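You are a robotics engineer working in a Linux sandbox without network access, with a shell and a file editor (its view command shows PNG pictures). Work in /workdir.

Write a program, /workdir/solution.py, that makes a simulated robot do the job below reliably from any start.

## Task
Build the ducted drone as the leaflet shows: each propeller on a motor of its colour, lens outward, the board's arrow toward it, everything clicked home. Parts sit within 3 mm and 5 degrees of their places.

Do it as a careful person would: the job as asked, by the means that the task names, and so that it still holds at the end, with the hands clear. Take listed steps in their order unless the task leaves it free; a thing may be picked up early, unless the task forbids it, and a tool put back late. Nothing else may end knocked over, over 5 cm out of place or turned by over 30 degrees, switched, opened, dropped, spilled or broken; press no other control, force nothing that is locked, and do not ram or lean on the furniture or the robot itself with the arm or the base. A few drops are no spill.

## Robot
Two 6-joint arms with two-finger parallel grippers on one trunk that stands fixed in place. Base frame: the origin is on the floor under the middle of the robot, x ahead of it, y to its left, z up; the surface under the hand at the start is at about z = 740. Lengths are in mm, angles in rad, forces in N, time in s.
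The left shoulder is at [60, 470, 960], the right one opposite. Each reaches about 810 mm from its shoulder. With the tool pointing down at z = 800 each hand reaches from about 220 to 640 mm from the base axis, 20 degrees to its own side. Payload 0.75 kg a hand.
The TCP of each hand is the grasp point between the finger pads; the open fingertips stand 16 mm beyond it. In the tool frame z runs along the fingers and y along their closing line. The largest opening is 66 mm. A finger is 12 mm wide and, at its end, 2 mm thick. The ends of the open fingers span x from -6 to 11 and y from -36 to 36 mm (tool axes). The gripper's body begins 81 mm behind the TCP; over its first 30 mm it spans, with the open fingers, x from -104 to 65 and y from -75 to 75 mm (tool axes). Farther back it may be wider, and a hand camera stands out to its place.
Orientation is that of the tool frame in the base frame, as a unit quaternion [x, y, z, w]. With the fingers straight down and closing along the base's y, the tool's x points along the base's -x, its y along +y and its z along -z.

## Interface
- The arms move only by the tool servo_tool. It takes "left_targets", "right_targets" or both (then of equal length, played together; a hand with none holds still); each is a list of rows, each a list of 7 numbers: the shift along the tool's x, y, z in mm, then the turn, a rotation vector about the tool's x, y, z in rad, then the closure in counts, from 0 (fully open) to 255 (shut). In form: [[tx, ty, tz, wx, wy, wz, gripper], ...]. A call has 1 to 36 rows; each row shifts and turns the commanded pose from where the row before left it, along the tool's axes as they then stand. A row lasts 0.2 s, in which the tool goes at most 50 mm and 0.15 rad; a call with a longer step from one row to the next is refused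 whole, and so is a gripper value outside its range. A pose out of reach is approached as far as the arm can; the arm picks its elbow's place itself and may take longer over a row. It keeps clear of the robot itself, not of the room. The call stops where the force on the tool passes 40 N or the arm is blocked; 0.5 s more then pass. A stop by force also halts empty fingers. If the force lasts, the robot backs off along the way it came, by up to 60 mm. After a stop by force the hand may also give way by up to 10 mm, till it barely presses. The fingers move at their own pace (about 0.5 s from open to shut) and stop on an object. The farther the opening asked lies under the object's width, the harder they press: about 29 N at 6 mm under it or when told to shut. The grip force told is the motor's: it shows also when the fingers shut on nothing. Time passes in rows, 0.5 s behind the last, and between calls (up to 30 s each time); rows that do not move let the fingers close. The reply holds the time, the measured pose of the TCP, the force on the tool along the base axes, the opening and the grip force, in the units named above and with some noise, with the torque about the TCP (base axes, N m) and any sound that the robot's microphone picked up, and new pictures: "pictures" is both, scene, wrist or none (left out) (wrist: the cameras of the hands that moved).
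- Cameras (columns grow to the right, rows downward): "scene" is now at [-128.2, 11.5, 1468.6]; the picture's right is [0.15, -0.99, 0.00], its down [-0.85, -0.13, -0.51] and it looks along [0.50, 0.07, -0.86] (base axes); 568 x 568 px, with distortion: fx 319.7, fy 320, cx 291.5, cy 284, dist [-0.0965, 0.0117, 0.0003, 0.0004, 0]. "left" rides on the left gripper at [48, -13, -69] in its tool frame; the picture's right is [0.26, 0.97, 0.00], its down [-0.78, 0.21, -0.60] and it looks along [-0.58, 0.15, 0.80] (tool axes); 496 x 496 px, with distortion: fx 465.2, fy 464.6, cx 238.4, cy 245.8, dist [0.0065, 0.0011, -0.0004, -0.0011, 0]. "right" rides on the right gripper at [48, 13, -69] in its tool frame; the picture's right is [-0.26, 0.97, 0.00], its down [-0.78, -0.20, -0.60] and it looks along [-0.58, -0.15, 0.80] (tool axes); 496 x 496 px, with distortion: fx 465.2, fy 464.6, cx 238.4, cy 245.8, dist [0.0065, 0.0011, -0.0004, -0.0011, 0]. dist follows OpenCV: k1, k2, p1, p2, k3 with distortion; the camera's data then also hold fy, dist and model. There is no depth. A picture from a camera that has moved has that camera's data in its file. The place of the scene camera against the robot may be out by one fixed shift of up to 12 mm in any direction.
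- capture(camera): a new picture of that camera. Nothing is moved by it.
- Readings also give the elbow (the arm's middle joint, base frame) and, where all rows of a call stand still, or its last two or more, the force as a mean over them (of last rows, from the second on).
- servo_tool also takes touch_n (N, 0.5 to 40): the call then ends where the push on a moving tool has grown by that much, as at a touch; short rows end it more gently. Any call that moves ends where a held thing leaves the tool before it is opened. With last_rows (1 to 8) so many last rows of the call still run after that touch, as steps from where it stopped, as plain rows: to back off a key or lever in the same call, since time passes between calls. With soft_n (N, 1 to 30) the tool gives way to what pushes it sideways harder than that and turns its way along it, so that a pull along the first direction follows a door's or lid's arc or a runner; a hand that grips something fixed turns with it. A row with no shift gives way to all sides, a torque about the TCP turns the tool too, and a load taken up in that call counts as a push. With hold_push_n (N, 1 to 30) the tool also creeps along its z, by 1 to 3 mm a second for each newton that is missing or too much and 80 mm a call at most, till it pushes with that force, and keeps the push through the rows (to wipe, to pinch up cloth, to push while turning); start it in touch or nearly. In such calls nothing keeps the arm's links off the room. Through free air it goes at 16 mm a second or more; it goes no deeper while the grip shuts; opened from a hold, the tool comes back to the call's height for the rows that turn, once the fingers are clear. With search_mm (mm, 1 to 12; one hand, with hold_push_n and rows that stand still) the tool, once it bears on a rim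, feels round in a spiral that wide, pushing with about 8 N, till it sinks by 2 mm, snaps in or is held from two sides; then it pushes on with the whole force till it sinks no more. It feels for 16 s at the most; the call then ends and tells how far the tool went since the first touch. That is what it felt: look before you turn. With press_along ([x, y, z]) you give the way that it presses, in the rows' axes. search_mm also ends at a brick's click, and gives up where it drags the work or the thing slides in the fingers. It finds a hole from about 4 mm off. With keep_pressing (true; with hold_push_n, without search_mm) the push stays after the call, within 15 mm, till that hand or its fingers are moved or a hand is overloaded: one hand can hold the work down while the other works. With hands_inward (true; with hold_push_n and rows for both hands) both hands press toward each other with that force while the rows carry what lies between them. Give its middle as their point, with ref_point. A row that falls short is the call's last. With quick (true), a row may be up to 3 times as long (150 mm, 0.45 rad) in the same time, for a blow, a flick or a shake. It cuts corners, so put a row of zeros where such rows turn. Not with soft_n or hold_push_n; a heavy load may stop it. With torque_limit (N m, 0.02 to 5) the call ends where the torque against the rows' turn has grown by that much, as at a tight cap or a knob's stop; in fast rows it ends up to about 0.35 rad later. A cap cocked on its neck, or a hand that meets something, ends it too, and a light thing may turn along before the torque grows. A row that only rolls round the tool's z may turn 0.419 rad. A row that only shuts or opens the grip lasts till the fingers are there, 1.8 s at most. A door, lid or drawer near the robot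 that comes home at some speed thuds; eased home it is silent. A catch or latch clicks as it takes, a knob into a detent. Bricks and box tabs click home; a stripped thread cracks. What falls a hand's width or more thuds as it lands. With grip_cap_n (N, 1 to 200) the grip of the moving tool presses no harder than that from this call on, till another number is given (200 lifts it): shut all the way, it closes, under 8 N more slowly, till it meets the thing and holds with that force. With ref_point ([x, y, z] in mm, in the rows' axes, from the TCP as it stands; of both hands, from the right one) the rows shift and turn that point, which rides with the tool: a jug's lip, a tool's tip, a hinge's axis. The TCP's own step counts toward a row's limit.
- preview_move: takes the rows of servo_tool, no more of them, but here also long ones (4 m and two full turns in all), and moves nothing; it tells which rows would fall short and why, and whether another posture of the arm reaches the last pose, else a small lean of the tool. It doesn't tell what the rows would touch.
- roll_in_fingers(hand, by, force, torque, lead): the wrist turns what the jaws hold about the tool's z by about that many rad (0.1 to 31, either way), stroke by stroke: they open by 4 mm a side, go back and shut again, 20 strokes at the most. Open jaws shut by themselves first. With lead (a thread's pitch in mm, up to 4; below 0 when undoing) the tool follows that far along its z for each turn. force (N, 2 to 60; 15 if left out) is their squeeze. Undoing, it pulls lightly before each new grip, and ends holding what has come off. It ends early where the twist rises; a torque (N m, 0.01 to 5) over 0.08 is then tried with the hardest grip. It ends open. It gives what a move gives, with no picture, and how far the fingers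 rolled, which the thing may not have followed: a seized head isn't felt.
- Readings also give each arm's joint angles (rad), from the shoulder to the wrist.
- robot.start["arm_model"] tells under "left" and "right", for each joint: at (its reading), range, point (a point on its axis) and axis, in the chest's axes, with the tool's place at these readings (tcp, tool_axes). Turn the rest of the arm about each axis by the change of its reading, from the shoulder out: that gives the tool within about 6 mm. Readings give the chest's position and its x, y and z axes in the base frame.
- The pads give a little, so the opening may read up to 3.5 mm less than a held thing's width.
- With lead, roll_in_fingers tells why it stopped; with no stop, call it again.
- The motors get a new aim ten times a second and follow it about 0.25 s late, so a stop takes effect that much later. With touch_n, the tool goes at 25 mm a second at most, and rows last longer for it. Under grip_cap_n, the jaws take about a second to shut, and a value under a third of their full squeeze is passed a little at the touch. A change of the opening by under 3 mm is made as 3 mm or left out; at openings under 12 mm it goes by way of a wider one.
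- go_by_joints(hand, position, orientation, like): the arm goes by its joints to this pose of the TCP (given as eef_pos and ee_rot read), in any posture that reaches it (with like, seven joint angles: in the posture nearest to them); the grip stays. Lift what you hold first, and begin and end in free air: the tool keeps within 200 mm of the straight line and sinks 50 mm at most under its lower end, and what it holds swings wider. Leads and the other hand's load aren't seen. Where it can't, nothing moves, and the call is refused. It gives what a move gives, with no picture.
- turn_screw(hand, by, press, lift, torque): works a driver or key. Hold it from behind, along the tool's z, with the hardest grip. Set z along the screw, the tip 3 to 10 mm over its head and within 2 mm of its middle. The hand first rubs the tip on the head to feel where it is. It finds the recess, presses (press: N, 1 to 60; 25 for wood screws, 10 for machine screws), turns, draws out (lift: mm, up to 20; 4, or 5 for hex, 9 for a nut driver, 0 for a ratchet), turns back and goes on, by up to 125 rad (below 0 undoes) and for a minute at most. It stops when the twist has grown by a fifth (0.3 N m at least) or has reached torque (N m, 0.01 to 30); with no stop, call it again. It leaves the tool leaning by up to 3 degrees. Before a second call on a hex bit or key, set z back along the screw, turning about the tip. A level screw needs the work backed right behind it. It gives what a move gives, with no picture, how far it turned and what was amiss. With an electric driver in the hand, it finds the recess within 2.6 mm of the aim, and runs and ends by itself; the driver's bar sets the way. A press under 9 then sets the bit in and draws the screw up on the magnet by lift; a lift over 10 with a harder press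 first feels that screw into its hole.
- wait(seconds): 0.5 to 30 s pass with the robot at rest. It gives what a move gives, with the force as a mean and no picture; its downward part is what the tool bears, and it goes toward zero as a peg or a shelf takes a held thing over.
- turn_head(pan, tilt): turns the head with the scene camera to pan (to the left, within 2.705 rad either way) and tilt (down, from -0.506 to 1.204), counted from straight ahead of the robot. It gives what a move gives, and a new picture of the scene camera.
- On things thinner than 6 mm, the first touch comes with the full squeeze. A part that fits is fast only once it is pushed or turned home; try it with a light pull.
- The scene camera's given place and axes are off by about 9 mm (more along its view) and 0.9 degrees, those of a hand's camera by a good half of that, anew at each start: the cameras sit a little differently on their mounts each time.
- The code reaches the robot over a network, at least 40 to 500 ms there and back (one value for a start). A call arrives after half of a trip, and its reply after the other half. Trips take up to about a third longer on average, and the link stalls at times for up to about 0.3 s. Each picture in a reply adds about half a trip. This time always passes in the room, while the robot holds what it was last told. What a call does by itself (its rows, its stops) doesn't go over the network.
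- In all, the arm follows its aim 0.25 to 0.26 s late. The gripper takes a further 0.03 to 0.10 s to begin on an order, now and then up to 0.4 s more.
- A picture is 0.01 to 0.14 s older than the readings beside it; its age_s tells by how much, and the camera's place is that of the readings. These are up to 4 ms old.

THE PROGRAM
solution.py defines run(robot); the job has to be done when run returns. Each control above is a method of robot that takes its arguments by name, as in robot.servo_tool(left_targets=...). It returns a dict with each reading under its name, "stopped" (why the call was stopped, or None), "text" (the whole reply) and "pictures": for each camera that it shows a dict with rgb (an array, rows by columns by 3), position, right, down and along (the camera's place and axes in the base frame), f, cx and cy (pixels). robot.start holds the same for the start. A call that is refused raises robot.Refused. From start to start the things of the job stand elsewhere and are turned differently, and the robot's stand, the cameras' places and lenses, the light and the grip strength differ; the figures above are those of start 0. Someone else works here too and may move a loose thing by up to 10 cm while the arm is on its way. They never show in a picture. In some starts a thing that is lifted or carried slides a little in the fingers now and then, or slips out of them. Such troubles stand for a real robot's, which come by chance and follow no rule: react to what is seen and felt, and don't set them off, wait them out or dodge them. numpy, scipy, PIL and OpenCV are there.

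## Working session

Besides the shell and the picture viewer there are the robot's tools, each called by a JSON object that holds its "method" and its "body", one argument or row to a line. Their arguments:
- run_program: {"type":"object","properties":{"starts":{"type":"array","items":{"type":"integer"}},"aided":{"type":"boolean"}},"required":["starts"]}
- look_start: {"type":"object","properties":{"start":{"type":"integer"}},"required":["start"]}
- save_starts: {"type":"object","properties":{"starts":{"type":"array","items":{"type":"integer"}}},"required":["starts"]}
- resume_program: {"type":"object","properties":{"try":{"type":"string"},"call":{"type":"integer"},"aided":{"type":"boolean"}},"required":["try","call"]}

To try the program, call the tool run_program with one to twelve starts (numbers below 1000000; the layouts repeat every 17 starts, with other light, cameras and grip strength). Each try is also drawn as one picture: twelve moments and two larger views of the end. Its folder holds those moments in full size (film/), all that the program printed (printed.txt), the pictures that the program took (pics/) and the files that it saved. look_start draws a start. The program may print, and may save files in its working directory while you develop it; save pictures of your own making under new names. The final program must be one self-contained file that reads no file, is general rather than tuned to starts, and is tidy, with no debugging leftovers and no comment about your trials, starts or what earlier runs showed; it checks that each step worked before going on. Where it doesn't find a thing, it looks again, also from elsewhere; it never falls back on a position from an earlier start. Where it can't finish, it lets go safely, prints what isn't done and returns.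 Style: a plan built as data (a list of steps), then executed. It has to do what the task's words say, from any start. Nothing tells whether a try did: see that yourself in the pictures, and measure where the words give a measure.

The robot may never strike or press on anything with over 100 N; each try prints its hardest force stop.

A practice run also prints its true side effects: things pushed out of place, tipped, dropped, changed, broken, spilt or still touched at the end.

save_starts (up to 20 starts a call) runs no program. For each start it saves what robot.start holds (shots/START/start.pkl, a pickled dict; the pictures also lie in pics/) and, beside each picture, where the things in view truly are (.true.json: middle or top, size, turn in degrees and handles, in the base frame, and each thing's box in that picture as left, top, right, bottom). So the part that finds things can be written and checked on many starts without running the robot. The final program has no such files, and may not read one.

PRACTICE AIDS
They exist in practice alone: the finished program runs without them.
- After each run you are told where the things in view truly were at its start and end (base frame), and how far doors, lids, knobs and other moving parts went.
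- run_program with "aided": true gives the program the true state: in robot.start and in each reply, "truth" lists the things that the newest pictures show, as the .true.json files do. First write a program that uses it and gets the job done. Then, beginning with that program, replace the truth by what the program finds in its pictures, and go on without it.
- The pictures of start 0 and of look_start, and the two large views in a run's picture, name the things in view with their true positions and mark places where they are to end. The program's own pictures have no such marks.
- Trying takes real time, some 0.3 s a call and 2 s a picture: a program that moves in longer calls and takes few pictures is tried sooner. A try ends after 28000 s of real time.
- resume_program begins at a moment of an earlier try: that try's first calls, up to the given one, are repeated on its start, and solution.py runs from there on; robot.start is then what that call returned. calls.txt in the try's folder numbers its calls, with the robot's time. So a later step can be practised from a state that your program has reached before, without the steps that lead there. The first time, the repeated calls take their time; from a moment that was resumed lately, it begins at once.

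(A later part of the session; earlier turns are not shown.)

```bash
cd /workdir && cat src/h_job.py
```

```text
# ====================================================================== the job
class Builder(Hands):
    """The steps of the job. Each can be begun again after a setback."""

    def survey(self):
        """Find the trays, the chassis and as many of the parts as show."""
        world = self.world
        for arm in world.arms:
            world.calibrate(arm)
            arm.jump(self.home(arm))
        self.overview()
        world.measure_edge()
        parts_tray, duct_tray = world.trays
        blue = world.spots(world.head, world.things['duct 1'], duct_tray.last)
        duct_tray.last = np.median(blue or [duct_tray.last], axis=0)
        for thing in duct_tray, world.chassis, parts_tray:
            if not self.found_from_overview(thing):
                self.locate(thing)
        for thing in world.things.values():
            if thing.guess is None:
                thing.last = (duct_tray if thing.kind is DUCT else parts_tray).middle
                self.found_from_overview(thing)
        world.orient_tray()

    def place_chassis(self):
        """Slide the chassis to where both hands can work on it, if that is worth the while."""
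        chassis = self.world.chassis
        self.locate(chassis)
        transfer, gain, blockers, swept = self.chooser.workplace()
        if gain > 15:
            for thing in blockers:
                self.carry(thing, self.chooser.clearing(thing, swept))
            self.slide(transfer)
        chassis.last = chassis.middle

    def seats(self, seat):
        """The poses in which a part may end."""
        return self.world.chassis.pose @ np.array([seat.pose @ flat(degrees=turn) for turn in seat.turns])

    def fetch(self, thing, seat):
        """Get a part into a hand, after moving it or a neighbour to a better place if need be."""
        taking = self.chooser.taking(thing, self.seats(seat))
        note('taking', thing.name, taking.cost, taking.arm and taking.arm.side)  # dev
        if taking.cost > 60:
            first, move = self.chooser.preparation(thing, self.seats(seat))
            note('  prepare', first.name, move.cost, move.arm and describe(move.target))  # dev
            if move.cost < taking.cost:
                self.carry(first, move)
                taking = self.chooser.taking(thing, self.seats(seat))
        if taking.arm is None:
            self.view(thing.middle, 150)
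            thing.lose()
            raise Setback(f'no hand can take the {thing.name}')
        self.pick(taking.arm, thing, taking.grasp)

    def fit(self, name, seat):
        """Take a part, put it into its seat, press it home and check it."""
        world = self.world
        thing, chassis = world.things[name], world.chassis
        for arm in world.arms:
            if world.held(arm) not in (None, thing):
                self.set_aside(arm)
        if chassis.guess is None or length((chassis.middle - chassis.last)[:2]) > 25:
            self.place_chassis()
        self.locate(thing)
        lies_in = self.lies_in(thing, seat, LOOSE)
        if thing.clicks is None or not lies_in:
            thing.clicks = max(world.clicks, world.clicks_due)
        if not lies_in:
            if thing.holder is None:
                self.fetch(thing, seat)
            if thing.holder.grasp not in thing.kind.grasps:
                self.hand_over(thing, self.seats(seat))
            arm = thing.holder
            target = self.chooser.placing(thing, self.seats(seat)).target
            if target is None:
                self.set_aside(arm)
                raise Setback(f'the hand cannot take the {name} to its seat as it holds it')
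            self.insert(arm, thing, seat._replace(pose=inv(chassis.pose) @ target))
            if not self.clicked(thing):
                self.press(arm, thing.middle, (11, 17, 23) if seat.clicks and thing.kind is not DUCT else (7,))
            self.let_go(arm)
        if (seat.clicks or lies_in) and not self.clicked(thing):
            self.push_home(thing, seat)
        self.check(thing, seat)
        for other in world.loosened():
            if seat.clicks and not self.clicked(thing):
                self.push_home(other)
        if seat.clicks and not self.clicked(thing):
            raise Setback(f'the {name} did not click')
        world.mount(thing, self.nearest(thing, seat).pose)

    def check(self, thing, seat):
        """See that a part is in its seat, in the picture taken on letting go or else in a better one."""
        world, height = self.world, 3.5 if seat.clicks else 2
        if self.clicked(thing):
            thing.put(world.chassis.pose @ self.nearest(thing, seat).pose, spread((1, 1, 4), 1))
        for arm in world.arms:
            if (arm.sees(thing.middle, 40) and world.track(arm, world.chassis) and world.track(arm, thing)
                    and self.lies_in(thing, seat, height)):
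                note('  checked', self.misfit(thing, self.nearest(thing, seat)) * DEG)  # dev
                return
        world.allow_move(thing, 1, 1)
        self.see(self.view(thing.middle, 150), world.chassis, thing)
        note('  checked again', self.misfit(thing, self.nearest(thing, seat)) * DEG)  # dev
        if not self.lies_in(thing, seat, height):
            raise Setback(f'the {thing.name} is not in its seat')

    def recover(self):
        """After a setback: find out what the hands still hold, and lift them clear."""
        for arm in self.world.arms:
            arm.look()
            thing = self.world.held(arm)
            if thing and not arm.grasp.fits(arm.gap):
                thing.lose()
                thing = arm.grasp = None
            if thing and self.clicked(thing):
                self.let_go(arm)
            if thing is None and arm.closure == 255:
                arm.relax()
                arm.set_gap(min(arm.gap + 12, 66))
            arm.move(*self.above(arm, arm.tip, TABLE + 70) or [arm.tip], speed=8, still=1, look=True)

    def clear_hands(self):
        """Put down what the hands still hold and take them away from the work."""
        for arm in self.world.arms:
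            if self.world.held(arm):
                self.set_aside(arm)
            self.park(arm)

    def attempt(self, title, action, arguments):
        """Carry out a step, beginning it again after each setback. True if it is done."""
        note('STEP', title, 'time %.0f' % (CALLS[-1][2]['time'] if CALLS else 0))  # dev
        for number in range(ATTEMPTS):
            try:
                if number:
                    self.recover()
                action(self, *arguments)
                return True
            except Exception as trouble:
                note('SETBACK', trouble, '' if isinstance(trouble, Setback) else traceback.format_exc())  # dev
                print(len(CALLS), end=' ')  # dev
                print(f'Setback on the way to {title}: {trouble}')
        return False


ATTEMPTS = 8
PROPELLER_NAMES = 'pink propeller 1', 'green propeller 1', 'green propeller 2', 'pink propeller 2'
PLAN = [
    ('look over the table', Builder.survey, ()),
    ('slide the chassis within easy reach', Builder.place_chassis, ()),
    ('fit the flight board', Builder.fit, ('flight board', Seat(flat(z=DECK), 11, (0,), False))),
    ('fit the nose camera', Builder.fit, ('nose camera', Seat(flat(NOSE, z=DECK), 5.2, (0,), True))),
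    ('fit the canopy', Builder.fit, ('canopy', Seat(flat(z=DECK), 11, ENDS, True))),
    ('fit the antenna', Builder.fit, ('antenna', Seat(flat(TAIL, z=DECK), 9, ROUND, True))),
    *[(f'fit {name}', Builder.fit, (name, Seat(flat(*motor, BELL_TOP), 7, ROUND, True)))
      for name, motor in zip(PROPELLER_NAMES, MOTORS)],
    *[(f'fit duct {n}', Builder.fit, (f'duct {n}', Seat(flat(*motor, DECK), 20, ROUND, True)))
      for n, motor in enumerate(MOTORS, 1)],
    ('fit the battery', Builder.fit, ('battery', Seat(flat(z=POCKET), 7.2, ENDS, True))),
]


def run(robot):
    """Carry out the plan step by step, as far as it goes, and tell what is left undone."""
    builder, steps = Builder(robot), list(PLAN)
    OPT['b'] = builder  # dev
    while steps and builder.attempt(*steps[0]):
        steps.pop(0)
    builder.attempt('clear the hands', Builder.clear_hands, ())
    print('Not done: ' + '; '.join(title for title, _, _ in steps) if steps else 'The drone is built.')
```

```bash
cd /workdir && cat src/a_geometry.py src/b_shapes.py
```

```text
"""Builds the ducted drone with two arms, guided by the scene camera and the hand cameras.

The job is the list PLAN at the end of this file. Things are found by laying models of their shapes on the edges in the
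pictures; one Kalman filter holds their poses together with the errors of the arms' readings and of the cameras' places.
A part counts as fitted once it is seen in its seat and, where it has a catch, was heard to click.

Lengths are in mm and angles in rad, unless a name says degrees. A pose is a 4 x 4 matrix. The pose of a hand is
that of its tip frame: the tool's axes, with the origin midway between the fingertips.
"""
import functools
import itertools
from collections import namedtuple

import cv2
import numpy as np
from scipy import ndimage
from scipy.spatial.transform import Rotation

TABLE = 740.0
UP = np.array([0.0, 0.0, 1.0])
AHEAD = np.array([450.0, 0.0, TABLE])


class Setback(Exception):
    """An attempt did not work; the step can be tried again."""


# ====================================================================== poses
def rot(vector):
    return cv2.Rodrigues(np.asarray(vector, float).reshape(3))[0]


def rotvec(R):
    return Rotation.from_matrix(R).as_rotvec()


def rx(angle):
    return rot([angle, 0, 0])


def ry(angle):
    return rot([0, angle, 0])


def rz(angle):
    return rot([0, 0, angle])


def righting(direction):
    """The shortest turn that makes a direction point up."""
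    axis = np.cross(direction, UP) + (1e-9, 0, 0)
    return rot(axis / length(axis) * np.arctan2(length(axis), direction[2]))


def pose(R=None, p=(0, 0, 0)):
    T = np.eye(4)
    T[:3, 3] = p
    if R is not None:
        T[:3, :3] = R
    return T


def flat(x=0.0, y=0.0, z=0.0, degrees=0.0):
    """An upright pose."""
    return pose(rz(np.radians(degrees)), (x, y, z))


def pointing_down(p, yaw_degrees, lean_degrees):
    """A hand at p whose fingers lean from straight down toward the given compass direction."""
    return pose(rz(np.radians(yaw_degrees)) @ ry(np.radians(180 - lean_degrees)), p)


def raised(T, height):
    return flat(z=height) @ T


def inv(T):
    return pose(T[:3, :3].T, -T[:3, :3].T @ T[:3, 3])


def apply(T, points):
    return np.asarray(points, float) @ T[:3, :3].T + T[:3, 3]


def nudge(step, about=(0, 0, 0)):
    """The move made of a turn (step[:3]) round a point and a shift (step[3:])."""
    R = rot(step[:3])
    return pose(R, about - R @ about + step[3:])


def twist(T, about):
    """The turn round a point and the shift that make up the move T."""
    return np.r_[rotvec(T[:3, :3]), apply(T, about) - about]


def lever(R, origin, point):
    """Maps a small move given in the axes R round origin to the same move in base axes round point."""
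    return np.block([[R, np.zeros((3, 3))], [np.cross(R.T, point - origin).T, R]])


def spread(degrees, mm):
    """The covariance of a small turn and shift."""
    return np.diag(np.r_[np.broadcast_to(np.radians(degrees), 3), np.broadcast_to(mm, 3)] ** 2)


def length(vector):
    return float(np.linalg.norm(vector))


def heading(vector):
    """The compass direction of a vector, in degrees."""
    return float(np.degrees(np.arctan2(vector[1], vector[0])))


# ====================================================================== shapes
# Materials. The borders of a PLAIN one are only looked for against a colour. HUES gives hue and width in degrees.
PLAIN, LIGHT, BLACK, DARK, SLATE, DULL, WHITE, PINK, GREEN, YELLOW, GOLD, BLUE, RED, PURPLE = range(14)
HUES = {PINK: (337, 15), GREEN: (112, 30), YELLOW: (45, 14), GOLD: (37, 16), BLUE: (203, 18), RED: (3, 14),
        PURPLE: (272, 24)}
SHADES = {BLACK: 0, DARK: 1, SLATE: 2, DULL: 3, LIGHT: 4, WHITE: 4}


class Mesh:
    """Quads with a material each, and the edges between them with the quad on either side."""

    def __init__(self, points, quads, material, edges, sides):
        self.points, self.quads, self.material, self.edges, self.sides = points, quads, material, edges, sides
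        corners = points[quads]
        normals = np.cross(corners[:, 2] - corners[:, 0], corners[:, 3] - corners[:, 1])
        self.normals = normals / (np.linalg.norm(normals, axis=1, keepdims=True) + 1e-12)
        self.heights = (self.normals * corners[:, 0]).sum(1)

    def moved(self, T):
        return Mesh(apply(T, self.points), self.quads, self.material, self.edges, self.sides)

    def at(self, x=0.0, y=0.0, z=0.0, degrees=0.0):
        return self.moved(flat(x, y, z, degrees))

    def cloud(self):
        """Points along all edges, a few millimetres apart."""
        a, b = self.points[self.edges].transpose(1, 0, 2)
        count = np.ceil(np.linalg.norm(b - a, axis=1) / 3 + 1e-6).astype(int)
        edge = np.repeat(np.arange(len(a)), count)
        share = (np.arange(len(edge)) - np.repeat(np.cumsum(count) - count, count)) / count[edge]
        points = a[edge] + share[:, None] * (b - a)[edge]
        return points[np.unique(np.round(points / 3), axis=0, return_index=True)[1]]


def loft(loops, materials):
    """A skin over closed loops that run anticlockwise, from the underside to the top."""
    loops = np.array(loops, float)
    bands, n = len(loops) - 1, loops.shape[1]
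    b, i = np.divmod(np.arange(bands * n), n)
    here, on = b * n + i, b * n + (i + 1) % n
    edges = np.r_[np.c_[here, on], np.c_[here, here + n]]
    sides = np.r_[np.c_[here, (here - n) % (bands * n)], np.c_[here, b * n + (i - 1) % n]]
    return Mesh(loops.reshape(-1, 3), np.c_[here, on, on + n, here + n],
                np.repeat(np.broadcast_to(materials, bands), n), edges, sides)


def join(meshes):
    points = np.cumsum([0] + [len(m.points) for m in meshes])
    quads = np.cumsum([0] + [len(m.quads) for m in meshes])
    return Mesh(np.vstack([m.points for m in meshes]), np.vstack([m.quads + a for m, a in zip(meshes, points)]),
                np.hstack([m.material for m in meshes]), np.vstack([m.edges + a for m, a in zip(meshes, points)]),
                np.vstack([m.sides + a for m, a in zip(meshes, quads)]))


def lathe(profile, materials, n=24):
    """A turned body from (radius, height) pairs."""
    a = np.arange(n) * 2 * np.pi / n
    swell = 1 + (np.pi / n) ** 2 / 3
    return loft([np.c_[swell * r * np.cos(a), swell * r * np.sin(a), np.full(n, z)] for r, z in profile], materials)


def block(half_x, half_y, radius, profile, materials):
    """A body with a rounded oblong section from (inset, height) pairs; an inset of None closes it."""
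    per = 4 if radius else 1
    a = np.radians(np.repeat([0, 90, 180, 270], per) + np.tile(np.linspace(0, 90, per), 4))
    sx, sy = np.repeat([1, -1, -1, 1], per), np.repeat([1, 1, -1, -1], per)
    loops = []
    for inset, z in profile:
        if inset is None:
            loops.append(np.tile([0, 0, z], (len(a), 1)))
        else:
            r = max(radius - inset, 0.01) if radius else 0
            loops.append(np.c_[sx * (half_x - inset - r) + r * np.cos(a), sy * (half_y - inset - r) + r * np.sin(a),
                               np.full(len(a), z)])
    return loft(loops, materials)


def box(half_x, half_y, low, high, materials, radius=0.0):
    return block(half_x, half_y, radius, [(None, low), (0, low), (0, high), (None, high)], materials)


def cylinder(radius, low, high, materials, n=24):
    return lathe([(0, low), (radius, low), (radius, high), (0, high)], materials, n)


def patch(corners, z, material):
    """A level polygon."""
    loop = np.c_[np.array(corners, float), np.full(len(corners), z)]
    middle = np.tile(loop.mean(0), (len(loop), 1))
    return loft([middle, loop, middle], material)


def oblong(half_x, half_y):
    return [(half_x, half_y), (-half_x, half_y), (-half_x, -half_y), (half_x, -half_y)]


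# Each part has its underside at z = 0 and x toward the drone's nose.
MOTORS = {(47, 64): PINK, (47, -64): GREEN, (-47, 64): GREEN, (-47, -64): PINK}
NOSE, TAIL, DECK, BELL_TOP, POCKET = 57.0, -56.0, 7.0, 19.7, 26.0


def chassis_shape():
    top = [PLAIN, PLAIN, SLATE]
    frame = block(13.1, 14.1, 0, [(2.5, 0), (0, 0), (0, 5.2), (1.1, 5.2), (2.5, 3.8), (2.5, 0)], YELLOW)
    socket = lathe([(4.7, 0), (7.5, 0), (7.5, 9), (5.8, 9), (4.7, 7.9), (4.7, 0)], GOLD)
    parts = [box(71, 21, -4, 0, top, 6).at(1), frame.at(NOSE), socket.at(TAIL)]
    for (x, y), colour in MOTORS.items():
        pod = [lathe([(37.4, -4), (42.85, -4), (42.85, 0), (37.4, 0), (37.4, -4)], top + [PLAIN], 48),
               cylinder(4, -DECK, -4, PLAIN, 6), cylinder(10.3, -4, 0, PLAIN, 12), cylinder(8.2, 0, 3.6, PLAIN, 12),
               lathe([(0, 3.6), (9.2, 3.6), (9.2, 10.7), (7.2, 12.7), (0, 12.7)], colour),
               cylinder(1, 12.7, 20, PLAIN, 6)]
        for turn, half in (0, 32), (120, 19.2), (-120, 19.2):
            spoke = join([box(half, 3.55, -4, 0, top).at(half), box(1.5, 3.5, 0, 6, PLAIN).at(38.5)])
            pod.append(spoke.at(degrees=heading((-x, -y)) + turn))
        parts += [join(pod).at(x, y), cylinder(1.2, 0, 11, PLAIN, 6).at(*np.sign([x, y]) * 10),
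                  box(2, 1.5, 0, 9, PLAIN).at(*np.sign([x, y]) * (31.5, 14.5))]
    return join(parts).at(z=DECK)


def board_shape():
    grommet = lathe([(0, 4.3), (3.04, 4.3), (3.04, 6.5), (2.54, 7), (0, 7)], RED, 16)
    return join([box(14.5, 14.5, 2.7, 4.3, PLAIN, 2.5), box(5.5, 5.5, 4.3, 5.7, BLACK),
                 patch([(5.2, 0), (-0.1, 4.5), (-0.1, -4.5)], 5.8, WHITE), patch(oblong(2.6, 1.6), 5.8, WHITE).at(-2.6)]
                + [grommet.at(x, y) for x, y in oblong(10, 10)])


def camera_shape():
    profile = [(None, 0), (1.8, 0), (0.5, 0.5), (0, 1.8), (0, 24.2), (0.5, 25.5), (1.8, 26), (None, 26)]
    lens = cylinder(6.8, 0, 8, [DARK, DARK, PLAIN]).moved(pose(ry(np.pi / 2), (10, 0, 15.7)))
    return join([block(10, 11, 1.8, profile, YELLOW), lens])


def canopy_shape():
    parts = [block(38, 19, 2, [(None, 0), (0, 0), (0, 18), (1, 19), (None, 19)], [PLAIN, DULL, WHITE, WHITE]),
             block(32.05, 18.1, 0, [(2.5, 19), (0, 19), (0, 26.2), (1.1, 26.2), (2.5, 24.8), (2.5, 19)], WHITE)]
    vent = patch(oblong(1.2, 4), 19.1, BLACK).moved(pose(rx(np.pi / 2), (0, 0, 8)))
    half = join([patch(oblong(2.5, 5), 19.2, GOLD).at(20)] + [vent.at(x) for x in range(-18, 19, 6)])
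    return join(parts + [half, half.at(degrees=180)])


def antenna_shape():
    return join([lathe([(0, 0), (3, 0), (3.8, 0.8), (3.8, 12), (0, 12)], GOLD, 16), cylinder(2.2, 12, 35, DARK, 10),
                 lathe([(0, 35), (5.7, 35), (7.8, 37.1), (7.8, 52.9), (5.7, 55), (0, 55)], PURPLE)])


def propeller_shape(colour, hand):
    pitch, loops = rx(hand * np.radians(19)), []
    for r, half in (4.5, 0), (4.5, 2.7), (11, 5.5), (18, 6.7), (25, 6), (32, 4.4), (35.5, 3), (37.5, 0):
        thick = 0.6 if half else 0
        loops.append(np.array([(r, half, 0), (r, 0, thick), (r, -half, 0), (r, 0, -thick)]) @ pitch.T + (0, 0, 4.6))
    blade = loft(loops, colour)
    hub = lathe([(0, 0), (5.35, 0), (5.35, 9), (1.05, 9), (0, 9)], [colour, colour, colour, PLAIN])
    return join([hub, blade, blade.at(degrees=180)])


def duct_shape():
    return lathe([(40, 0), (42.5, 0), (43, 24), (40, 24), (40, 0)], BLUE, 64)


def battery_shape():
    profile = [(None, -29), (1, -29), (0, -28), (0, -26.8), (0, 26.8), (0, 28), (1, 29), (None, 29)]
    return block(12, 15, 1.6, profile, [PLAIN] * 3 + [RED] + [PLAIN] * 3).moved(pose(ry(np.pi / 2), (0, 0, 12)))


# Points all over the printed face of the battery.
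LABEL = np.stack(np.meshgrid(np.arange(-22, 23), np.arange(-11, 12), 24), -1)[:, :, 0]


def tray_shape(half_x, half_y, stands=()):
    """A tray, made of small pieces so that it can be drawn when a part of it lies behind a camera."""
    tile = patch(oblong(half_x / 5 - 0.6, half_y / 5 - 0.6), 5, SLATE)
    floor = [tile.at((half_x - 3) * i / 5, (half_y - 3) * j / 5) for i in range(-4, 5, 2) for j in range(-4, 5, 2)]
    walls = [box(half / 5, 1.5, 0, 11, SLATE).at(half * i / 5, away - 1.5).at(degrees=turn) for i in range(-4, 5, 2)
             for half, away, turns in ((half_x, half_y, (0, 180)), (half_y, half_x, (90, 270))) for turn in turns]
    return join(floor + walls + [cylinder(radius, 5, top, PLAIN, 8).at(x, y) for x, y, radius, top in stands])


def fingers_shape(gap):
    """Both fingers at this opening, in the tip frame."""
    sections = [(-76, -32, 24, 4.5, 30, 30), (-63, -30, 24.3, 4.5, 30, 30), (-52.6, -23.7, 15.2, 5.1, 25.4, 20),
                (0, -5, 5, -0.07, 1.65, 1.65)]
    loops = [[(front, inner, z), (front, outer, z), (back, outer_back, z), (back, inner, z)]
             for z, back, front, inner, outer, outer_back in sections]
    loops = np.array([[(0, 10, -76)] * 4] + loops + [[(0, 1, 0)] * 4]) + (0, gap / 2, 0)
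    return join([loft(side, [PLAIN] * 3 + [BLACK] * 2) for side in (loops, loops[:, ::-1] * (1, -1, 1))])
```

```bash
cd /workdir && cat src/c_pictures.py src/c_s_kinds.py
```

```text
# ====================================================================== pictures
class Picture:
    """An undistorted, white-balanced picture. pose is the camera's as the robot gives it."""

    def __init__(self, data, white=None):
        self.K = np.array([[data['f'], 0, data['cx']], [0, data.get('fy', data['f']), data['cy']], [0, 0, 1.0]])
        self.focal, self.centre = self.K[[0, 1], [0, 1]], self.K[:2, 2]
        u, _, v = np.linalg.svd(np.array([data['right'], data['down'], data['along']]).T)
        self.pose = pose(u @ v, data['position'])
        distortion = np.array(data.get('dist', np.zeros(5)), float)
        rgb = cv2.undistort(np.ascontiguousarray(data['rgb']), self.K, distortion).astype(np.float32)
        self.size = np.array(rgb.shape[1::-1])
        self.white = self.colour_cast(rgb) if white is None else white
        self.rgb = cv2.GaussianBlur(rgb / self.white.astype(np.float32), (0, 0), 0.7)
        hsv = cv2.cvtColor(self.rgb / 255, cv2.COLOR_RGB2HSV)
        self.hue, self.vivid = hsv[..., 0], hsv[..., 1] * hsv[..., 2] / (hsv[..., 2] + 0.047)
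        self.maps = {PLAIN: np.log(self.rgb.mean(2) + 15)}

    @staticmethod
    def colour_cast(rgb):
        """The tint of what is nearly grey in a picture."""
        small = cv2.resize(rgb, (62, 62), interpolation=cv2.INTER_AREA).reshape(-1, 3)
        top = small.max(1)
        grey = small[(np.ptp(small, axis=1) < 0.2 * top) & (top > 50) & (top < 245)]
        return np.median(grey / grey.mean(1, keepdims=True), axis=0) if len(grey) > 50 else np.ones(3)

    def likeness(self, material):
        """How much each pixel looks like a coloured material (0 to 1); for PLAIN, the log of its brightness."""
        if material not in self.maps:
            hue, width = HUES[material]
            off = np.abs((self.hue - hue + 180) % 360 - 180)
            self.maps[material] = np.clip((self.vivid - 0.13) / 0.3, 0, 1) * np.clip(2 - off / width * 1.3, 0, 1)
        return self.maps[material]

    def project(self, points):
        return points[..., :2] / points[..., 2:] * self.focal + self.centre

    def rays(self, pixels):
        slopes = (np.asarray(pixels, float) - self.centre) / self.focal
        return np.concatenate([slopes, np.ones(slopes.shape[:-1] + (1,))], -1)

    def shows(self, point, margin=0.0):
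        """Whether a point in the camera's frame lies so many pixels inside the picture."""
        return point[2] > 3 and bool((np.abs(self.project(point) - self.size / 2) < self.size / 2 - margin).all())


def sample(image, pixels):
    xy = pixels.reshape(len(pixels), -1, 2).astype(np.float32)
    values = cv2.remap(image, xy[..., 0], xy[..., 1], cv2.INTER_LINEAR, borderMode=cv2.BORDER_REPLICATE)
    return values.reshape(pixels.shape[:-1] + image.shape[2:])


class Layer:
    """Meshes given in a camera's frame, as that camera sees them."""

    def __init__(self, picture, meshes):
        self.picture = picture
        corners, planes, material = [np.zeros((0, 4, 3))], [np.zeros((0, 3))], [np.zeros(0, int)]
        for mesh in meshes:
            shown = (mesh.heights < -1e-6) & (mesh.points[mesh.quads, 2].max(1) > 3)
            corners.append(mesh.points[mesh.quads[shown]])
            planes.append(mesh.normals[shown] / mesh.heights[shown, None])
            material.append(mesh.material[shown])
        self.corners, self.planes, self.material = np.vstack(corners), np.vstack(planes), np.hstack(material)
        self.pixels = picture.project(np.maximum(self.corners, (-np.inf, -np.inf, 0.01))).astype(np.float32)
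        self.low, self.high = self.pixels.min(1), self.pixels.max(1)

    def behind(self, pixels):
        """Material and depth at each pixel; the table lies behind everything."""
        material, depth = np.full(len(pixels), LIGHT), np.full(len(pixels), np.inf)
        near = np.nonzero((self.high > pixels.min(0)).all(1) & (self.low < pixels.max(0)).all(1))[0]
        x, y, low, high = *pixels.astype(np.float32).T[..., None], self.low[near], self.high[near]
        p, f = np.nonzero((x >= low[:, 0]) & (x <= high[:, 0]) & (y >= low[:, 1]) & (y <= high[:, 1]))
        rays, walls = self.picture.rays(pixels), np.cross(self.corners[near], np.roll(self.corners[near], -1, axis=1))
        hit = (np.einsum('ijk,ik->ij', walls[f], rays[p]) <= 1e-9).all(1)
        p, f = p[hit], near[f[hit]]
        z = 1 / (self.planes[f] * rays[p]).sum(1)
        order = np.argsort(-z)
        material[p[order]], depth[p[order]] = self.material[f[order]], z[order]
        return material, depth

    def mask(self, materials):
        """The pixels that faces of these materials cover, leaving out faces that reach behind the camera."""
        image = np.zeros(self.picture.size[::-1], np.uint8)
        for corners in self.pixels[np.isin(self.material, materials) & (self.corners[..., 2].min(1) > 3)]:
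            cv2.fillConvexPoly(image, np.round(np.clip(corners, -3000, 3000)).astype(np.int32), 1)
        return image


def contrast(inner, outer):
    """The map in which the border of two materials shows (-1: none), and the sign of the step there (0: faint)."""
    if {inner, outer} == {YELLOW, GOLD} or inner == outer:
        return -1, 0
    if inner in HUES or outer in HUES:
        return (inner, -1) if inner in HUES else (outer, 1)
    if inner in SHADES and outer in SHADES:
        return PLAIN, np.sign(int((SHADES[outer] - SHADES[inner]) / 2))
    return -1, 0


CONTRASTS = np.array([[contrast(a, b) for b in range(PURPLE + 1)] for a in range(PURPLE + 1)])


class Outline:
    """Points along the borders of a mesh that should show in a picture, in front of and behind the scenery."""

    def __init__(self, mesh, scenery, spacing):
        picture = self.picture = scenery.picture
        front, materials = (mesh.heights < 0)[mesh.sides], mesh.material[mesh.sides]
        borders = (front[:, 0] != front[:, 1]) | (front.all(1) & (materials[:, 0] != materials[:, 1]))
        ends = mesh.points[mesh.edges[borders]]
        ends = ends[ends[..., 2].min(1) > 20]
        along = np.diff(picture.project(ends), axis=1)[:, 0]
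        lengths = np.linalg.norm(along, axis=1)
        total = np.r_[0, np.cumsum(np.minimum(lengths, 1500))]
        marks = np.arange(spacing / 2, total[-1], spacing)
        e = np.searchsorted(total, marks) - 1
        t = (marks - total[e]) / (total[e + 1] - total[e])
        t = t * ends[e, 0, 2] / (t * ends[e, 0, 2] + (1 - t) * ends[e, 1, 2])
        self.points = ends[e, 0] + t[:, None] * (ends[e, 1] - ends[e, 0])
        self.pixels, self.normals = picture.project(self.points), along[e, ::-1] * (-1, 1) / lengths[e, None]
        self.map = self.sign = self.within = np.zeros(len(e), int)
        self.keep(((self.pixels > 5) & (self.pixels < picture.size - 6)).all(1))
        if len(self):
            beside = np.vstack([self.pixels + side * self.normals for side in (-2.5, -0.3, 0.3, 2.5)])
            (own, own_depth), (other, other_depth) = Layer(picture, [mesh]).behind(beside), scenery.behind(beside)
            mine = (own_depth < other_depth + 3).reshape(4, -1)
            material = np.where(mine.ravel(), own, other).reshape(4, -1)
            depth = np.where(mine.ravel(), own_depth, other_depth).reshape(4, -1)
            (self.map, self.sign), self.within = CONTRASTS[material[1], material[2]].T, mine.all(0)
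            self.keep((depth[1:3].max(0) > 0.988 * self.points[:, 2]) & mine[1:3].any(0) & (self.map >= 0)
                      & (material[0] == material[1]) & (material[2] == material[3]))

    def __len__(self):
        return len(self.points)

    def keep(self, which):
        self.points, self.pixels, self.normals = self.points[which], self.pixels[which], self.normals[which]
        self.map, self.sign, self.within = self.map[which], self.sign[which], self.within[which]

    def read(self, pixels):
        """Each point's map at its own row of pixels, signed so that it should rise along the normal."""
        values = np.zeros(pixels.shape[:-1], np.float32)
        for which in set(self.map):
            values[self.map == which] = sample(self.picture.likeness(which), pixels[self.map == which])
        return np.where(self.sign[:, None] < 0, -values, values)

    def best_shift(self, reach):
        """The shift in pixels that lays the outline best on the picture's edges, and the score there."""
        if len(self) < 6:
            return np.zeros(2), 0.0
        self.keep(np.linspace(0, len(self) - 1, min(120, len(self))).astype(int))
        grid = float(np.clip(np.ptp(self.pixels, axis=0).max() / 30, 1.5, 3.5))
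        span = np.arange(-(reach // grid), reach // grid + 1) * grid
        shifts = np.stack(np.meshgrid(span, span), -1).reshape(-1, 2)
        pixels, across = self.pixels[:, None] + shifts, 1.1 * grid * self.normals[:, None]
        rise = self.read(pixels + across) - self.read(pixels - across)
        rise = np.where(self.sign[:, None] == 0, np.minimum(np.abs(rise), 0.25), np.clip(rise, -0.2, 0.6)) / 0.6
        score = np.where(self.map == PLAIN, 0.7, 1.0) @ rise / len(self)
        best = np.argmax(score * (1 - 0.1 * (shifts ** 2).sum(1) / reach ** 2))
        return shifts[best], float(score[best])

    def find_edges(self, reach):
        """The distance along each normal to the picture's edge, and how clear that edge is (0 to 1)."""
        span = np.arange(-reach - 4, reach + 4.01, 0.5)
        values = self.read(self.pixels[:, None] + span[:, None] * self.normals[:, None])
        steps, at = np.array([values[:, 12:-4] - values[:, 4:-12], values[:, 14:-2] - values[:, 2:-14]]), span[8:-8]
        rise = np.where(self.sign[:, None] == 0, np.abs(steps), steps).min(0)
        peak = rise >= ndimage.maximum_filter1d(rise, 3, axis=1)
        best = np.argmax(peak * np.minimum(rise, 0.35 + 0.3 * rise) * np.exp(-0.5 * (at / (0.9 * reach)) ** 2), axis=1)
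        offset, near = at[best], np.arange(-3, 3.01, 0.5)
        for _ in range(2):
            across = (offset[:, None] + near)[..., None] * self.normals[:, None]
            colours = sample(self.picture.rgb, self.pixels[:, None] + across)
            step = colours[:, -2:].mean(1) - colours[:, :2].mean(1)
            axis = step - 0.7 * step.mean(1, keepdims=True) * (self.map != PLAIN)[:, None]
            slope = np.clip(np.diff((colours * axis[:, None]).sum(2), axis=1), 0, None) ** 2
            offset = offset + slope @ (near[1:] - 0.25) / (slope.sum(1) + 1e-9)
        return offset, np.clip((rise[np.arange(len(best)), best] - 0.08) / 0.25, 0, 1)

    def slopes(self, about):
        """How far each point moves along its normal, in pixels, for a small turn round a point and a shift."""
        normals = self.normals * self.picture.focal
        shift = np.c_[normals, -(normals * self.points[:, :2]).sum(1) / self.points[:, 2]] / self.points[:, 2:]
        return np.c_[np.cross(self.points - about, shift), shift]


# info is the fit's information matrix, hits the outline's points that lie on edges, share their part of all.
Fit = namedtuple('Fit', 'pose info hits share merit')


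def fit(mesh, scenery, expected, doubt, about, start):
    """Lay a mesh on the picture's edges. doubt is the covariance of its expected pose, for turns round about."""
    T, trust = start, np.linalg.inv(doubt)
    for reach in 11, 6, 4, 3:
        outline = Outline(mesh.moved(T), scenery, 6 if reach > 5 else 3.5)
        if len(outline) < 6:
            return Fit(T, np.zeros((6, 6)), 0, 0.0, 0.0)
        (offset, clear), sure = outline.find_edges(reach), outline.sign != 0
        slopes, gone, step = outline.slopes(about), twist(T @ inv(expected), about), np.zeros(6)
        for scale in np.geomspace(reach, max(0.8, reach / 5), 6):
            stray = (1 + ((offset - slopes @ step) / scale) ** 2) ** 2
            weight = np.where(sure, 0.5, 0.2) * clear / stray / max(1, scale / 2) ** 2
            info = slopes.T @ (weight[:, None] * slopes)
            step = np.linalg.solve(info + trust, slopes.T @ (weight * offset) - trust @ gone)
        T = nudge(step, about) @ T
    misfit = np.abs(offset - slopes @ step)
    hit = (clear > 0.2) & (misfit < np.maximum(1.5, 0.33 * scenery.picture.focal[0] / outline.points[:, 2]))
    votes = sure * (1 + outline.within)
    merit = (np.minimum(2 * clear, 1) / (1 + misfit ** 2) * np.where(sure, 1, 0.4) - 0.4 * sure).sum()
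    DEBUG.update(outline=outline, offset=np.where(clear > 0.2, offset, np.nan))  # dev
    return Fit(T, info, int(hit.sum()), float(hit @ votes / max(votes.sum(), 8)), float(merit))


def first_guesses(mesh, scenery, expected, doubt, about):
    """Poses to begin a fit from: the best of all shifts in the picture and of the two likeliest other changes."""
    outline, picture = Outline(mesh.moved(expected), scenery, 5), scenery.picture
    if len(outline) < 6:
        return [expected]
    root, normals = np.linalg.cholesky(doubt), outline.normals
    moves = outline.slopes(about) @ root
    shifts = np.linalg.solve(normals.T @ normals + 0.02 * len(outline) * np.eye(2), normals.T @ moves)
    _, sizes, modes = np.linalg.svd((moves - normals @ shifts) / np.sqrt(len(outline)), full_matrices=False)
    blur = length(shifts)
    if blur < 3 and sizes[0] < 2:
        return [expected]
    ranges = [np.arange(-n, n + 1) * 4.5 / size for size in sizes[:2] for n in [min(int(0.5 * size + 0.3), 5)]]
    trials = [nudge(root @ (np.array(amounts) @ modes[:2]), about) @ expected
              for amounts in itertools.product(*ranges) if length(amounts) < 3.2]
    found = []
    for T in trials:
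        shift, score = Outline(mesh.moved(T), scenery, 5).best_shift(min(2.5 * blur + 5, 110))
        ray = picture.rays(picture.project(about) + shift)
        found.append((score, pose(rot(np.cross(about / length(about), ray / length(ray)))) @ T))
    DEBUG.update(blur=blur, trials=len(trials))  # dev
    return [T for _, T in sorted(found, key=lambda trial: -trial[0])]


# ====================================================================== kinds of things
class Grasp:
    """A way to hold a part.

    tip is the fingers' pose in the part's frame, width what they shut on and gap the opening to come with; cost tells
    how poor a choice it is, and skew by how many degrees the pads are askew to the part's sides.
    """

    def __init__(self, tip, width, gap, cost, skew=0):
        self.tip, self.width, self.gap, self.cost, self.skew = tip, width, gap, cost, skew
        self.aside = inv(tip)[1, 3]

    def moved(self, T):
        return Grasp(T @ self.tip, self.width, self.gap, self.cost, self.skew)

    def fits(self, gap):
        """Whether the opening read is that of fingers shut on the part."""
        return max(self.width - 4, 0.4) < gap < self.width + 2.5 + 0.35 * self.skew


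def pinches(point, width, yaws, leans, gap=None, cost=0.0, skew=0):
    """Ways to pinch a part from above at a point of it."""
    return [Grasp(pointing_down(np.add(point, (0, 0, 3 * abs(np.sin(np.radians(lean))))), yaw + turn, lean), width,
                  gap or min(width + 20 + skew / 2, 66), cost + 0.3 * abs(lean) - 0.1 * lean + skew, skew)
            for yaw in yaws for turn in {-skew, skew} for lean in leans]


def pressing_at(height):
    """Ways to press with shut fingers on the middle of a part."""
    return pinches((0, 0, height), 0, ROUND, LEANS, 1)


def along(reach, height, width):
    """Ways to lift an oblong part that are off its middle or askew."""
    return [grasp for x, skew in itertools.product((-reach, 0, reach), (0, 20)) if x or skew
            for grasp in pinches((x, 0, height), width, ENDS, LEANS, None, 10 * bool(x), skew)]


def all_round(size, middle, rests):
    """Ways to lift a box-like part at a point of it when it lies on another face than its underside."""
    holds = []
    for rest in rests:
        long, wide, high = np.abs(rest @ size)
        for yaws, width in (ENDS, wide), (FLANKS, long):
            point = (0, 0, max(high / 2 - 12, 1 - high / 2))
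            holds += [grasp.moved(pose(rest.T, middle)) for grasp in pinches(point, width, yaws, LEANS) if width < 50]
    return holds


class Kind:
    """What is known of a kind of thing.

    It is spotted by a blob of its colour that lies at anchor and is about blob mm in radius. It looks the same after
    a turn of period degrees (0: any turn). rests are the ways it may lie, the usual one first; stand is how far above
    the parts tray's floor it is served, and tilt by how many degrees it may lean. mistaken are the turns after which
    it looks nearly the same. A reversible part has the same shape when it is turned over. It is fitted by one of its
    grasps, moved by one of its holds and pressed home by one of its pushes.
    """

    def __init__(self, mesh, colour=None, blob=0.0, period=360, anchor=None, rests=(np.eye(3),), tilt=1.0, stand=0.0,
                 mistaken=(), reversible=False, grasps=(), holds=(), pushes=()):
        self.mesh, self.colour, self.blob, self.period = mesh, colour, blob, period
        self.rests, self.tilt, self.stand, self.mistaken = rests, tilt, stand, mistaken
        self.grasps, self.holds, self.pushes = list(grasps), list(grasps) + list(holds), list(pushes)
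        self.doubt = spread((tilt, tilt, 6), (6, 6, 0.3 + tilt / 2 + stand / 2))
        self.middle = np.array([0, 0, mesh.points[:, 2].max() / 2])
        self.radius = np.linalg.norm(mesh.points - self.middle, axis=1).max()
        self.anchor = self.middle if anchor is None else np.array(anchor, float)
        self.over = pose(rx(np.pi), 2 * self.middle) if reversible else None
        if reversible:
            self.holds += [hold.moved(self.over) for hold in self.holds]


LEANS = (0, 8, 16, 24, 32, 40, -8, -16, -24)
ROUND, SQUARE, ENDS, FLANKS = range(0, 360, 15), (0, 90, 180, 270), (0, 180), (90, 270)
UPRIGHT, OVER, SIDES, BACK = [np.eye(3)], [rx(np.pi)], [rx(np.pi / 2), rx(-np.pi / 2)], [ry(-np.pi / 2)]
TIPPED = [rz(np.radians(yaw)) @ rx(0.5) @ rz(-np.radians(yaw)) for yaw in range(0, 360, 60)]

FINGERS = Kind(fingers_shape(66))
FINGERS.middle, FINGERS.radius = np.array([0, 0, -10.0]), 30.0
STANDS = [(4, 62, 5, 15), (4, -62, 7, 18)] + [(x, y, 4, 13) for x in (-112, -64) for y in (-52, 52)]
PARTS_TRAY = Kind(tray_shape(145, 110, STANDS), SLATE, 110, 180, tilt=0.1)
DUCT_TRAY = Kind(tray_shape(125, 125), SLATE, 110, 90, tilt=0.1)
CHASSIS = Kind(chassis_shape(), YELLOW, 13, anchor=(NOSE, 0, 12), tilt=0.1, mistaken=(180,),
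               grasps=[g for x, y in MOTORS for g in pinches((x, y, 10), 18.4, ROUND, LEANS[:5], 34)])
BOARD = Kind(board_shape(), RED, 15, rests=UPRIGHT + OVER, stand=8, mistaken=(90, 180, 270),
             grasps=pinches((0, 0, 1.0), 29, SQUARE, LEANS),
             holds=all_round((29, 29, 7), (0, 0, 3.5), OVER),
             pushes=pressing_at(5.7))
CAMERA = Kind(camera_shape(), YELLOW, 14, anchor=(0, 0, 15), rests=UPRIGHT + OVER + SIDES + BACK,
              mistaken=(90, 180, 270), grasps=pinches((0, 0, 14), 22, ENDS, LEANS),
              holds=pinches((4, 0, 13), 28, FLANKS, LEANS, cost=15)
              + all_round((28, 22, 26), (4, 0, 13), OVER + SIDES + BACK),
              pushes=pressing_at(26))
CANOPY = Kind(canopy_shape(), WHITE, 26, 180, anchor=(0, 0, 20), rests=UPRIGHT + OVER + SIDES[:1],
              grasps=pinches((0, 0, 11), 38, ENDS, LEANS),
              holds=along(24, 11, 38)
              + [g for x in (-27, 0, 27) for g in all_round((76, 38, 26), (x, 0, 13), OVER + SIDES)]
              + [g for x in (-30.8, 30.8) for g in pinches((x, 0, 20.5), 2.5, FLANKS, LEANS, 16, 25)],
              pushes=pressing_at(19))
ANTENNA = Kind(antenna_shape(), PURPLE, 10, anchor=(0, 0, 45), rests=[ry(np.radians(87)), np.eye(3)], tilt=8.0,
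               grasps=pinches((0, 0, 41), 15.6, ROUND, LEANS),
               holds=[g.moved(flat(degrees=roll) @ pose(ry(np.pi / 2))) for roll in ROUND
                      for x, width, cost in ((-22, 4.4, 0), (-6, 7.6, 20), (-45, 15.6, 20))
                      for g in pinches((x, 0, -3), width, ENDS, LEANS[:3] + (-8, -16), width + 13, cost)],
               pushes=pressing_at(55))
PROPELLERS = {colour: Kind(propeller_shape(colour, hand), colour, 22, 180, tilt=2.0, stand=8,
                           grasps=pinches((0, 0, 2), 10.7, ENDS, LEANS, 30),
                           holds=[g for x in (-19, 19) for g in pinches((x, 0, 1), 12.6, ENDS, LEANS, 26, 20)]
                           + pinches((0, 0, 2), 10.7, ENDS, LEANS, 22, skew=20),
                           pushes=pressing_at(9))
              for colour, hand in ((PINK, -1), (GREEN, 1))}
DUCT = Kind(duct_shape(), BLUE, 43, 0,
            grasps=[g for yaw in ROUND
                    for g in pinches(rz(np.radians(yaw)) @ (41.5, 0, 14), 3, (yaw - 90, yaw + 90), LEANS, 18)],
            pushes=pinches((0, 0, 12), 20, ROUND, LEANS[:3], 66))
BATTERY = Kind(battery_shape(), RED, 22, 180, anchor=(0, 0, 16), rests=UPRIGHT + SIDES[:1], reversible=True,
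               grasps=pinches((0, 0, 12), 30, ENDS, LEANS) + pinches((0, 0, 12), 58, FLANKS, LEANS, cost=15),
               holds=along(17, 12, 30) + all_round((58, 30, 24), (0, 0, 12), SIDES[:1]),
               pushes=pressing_at(24))
```

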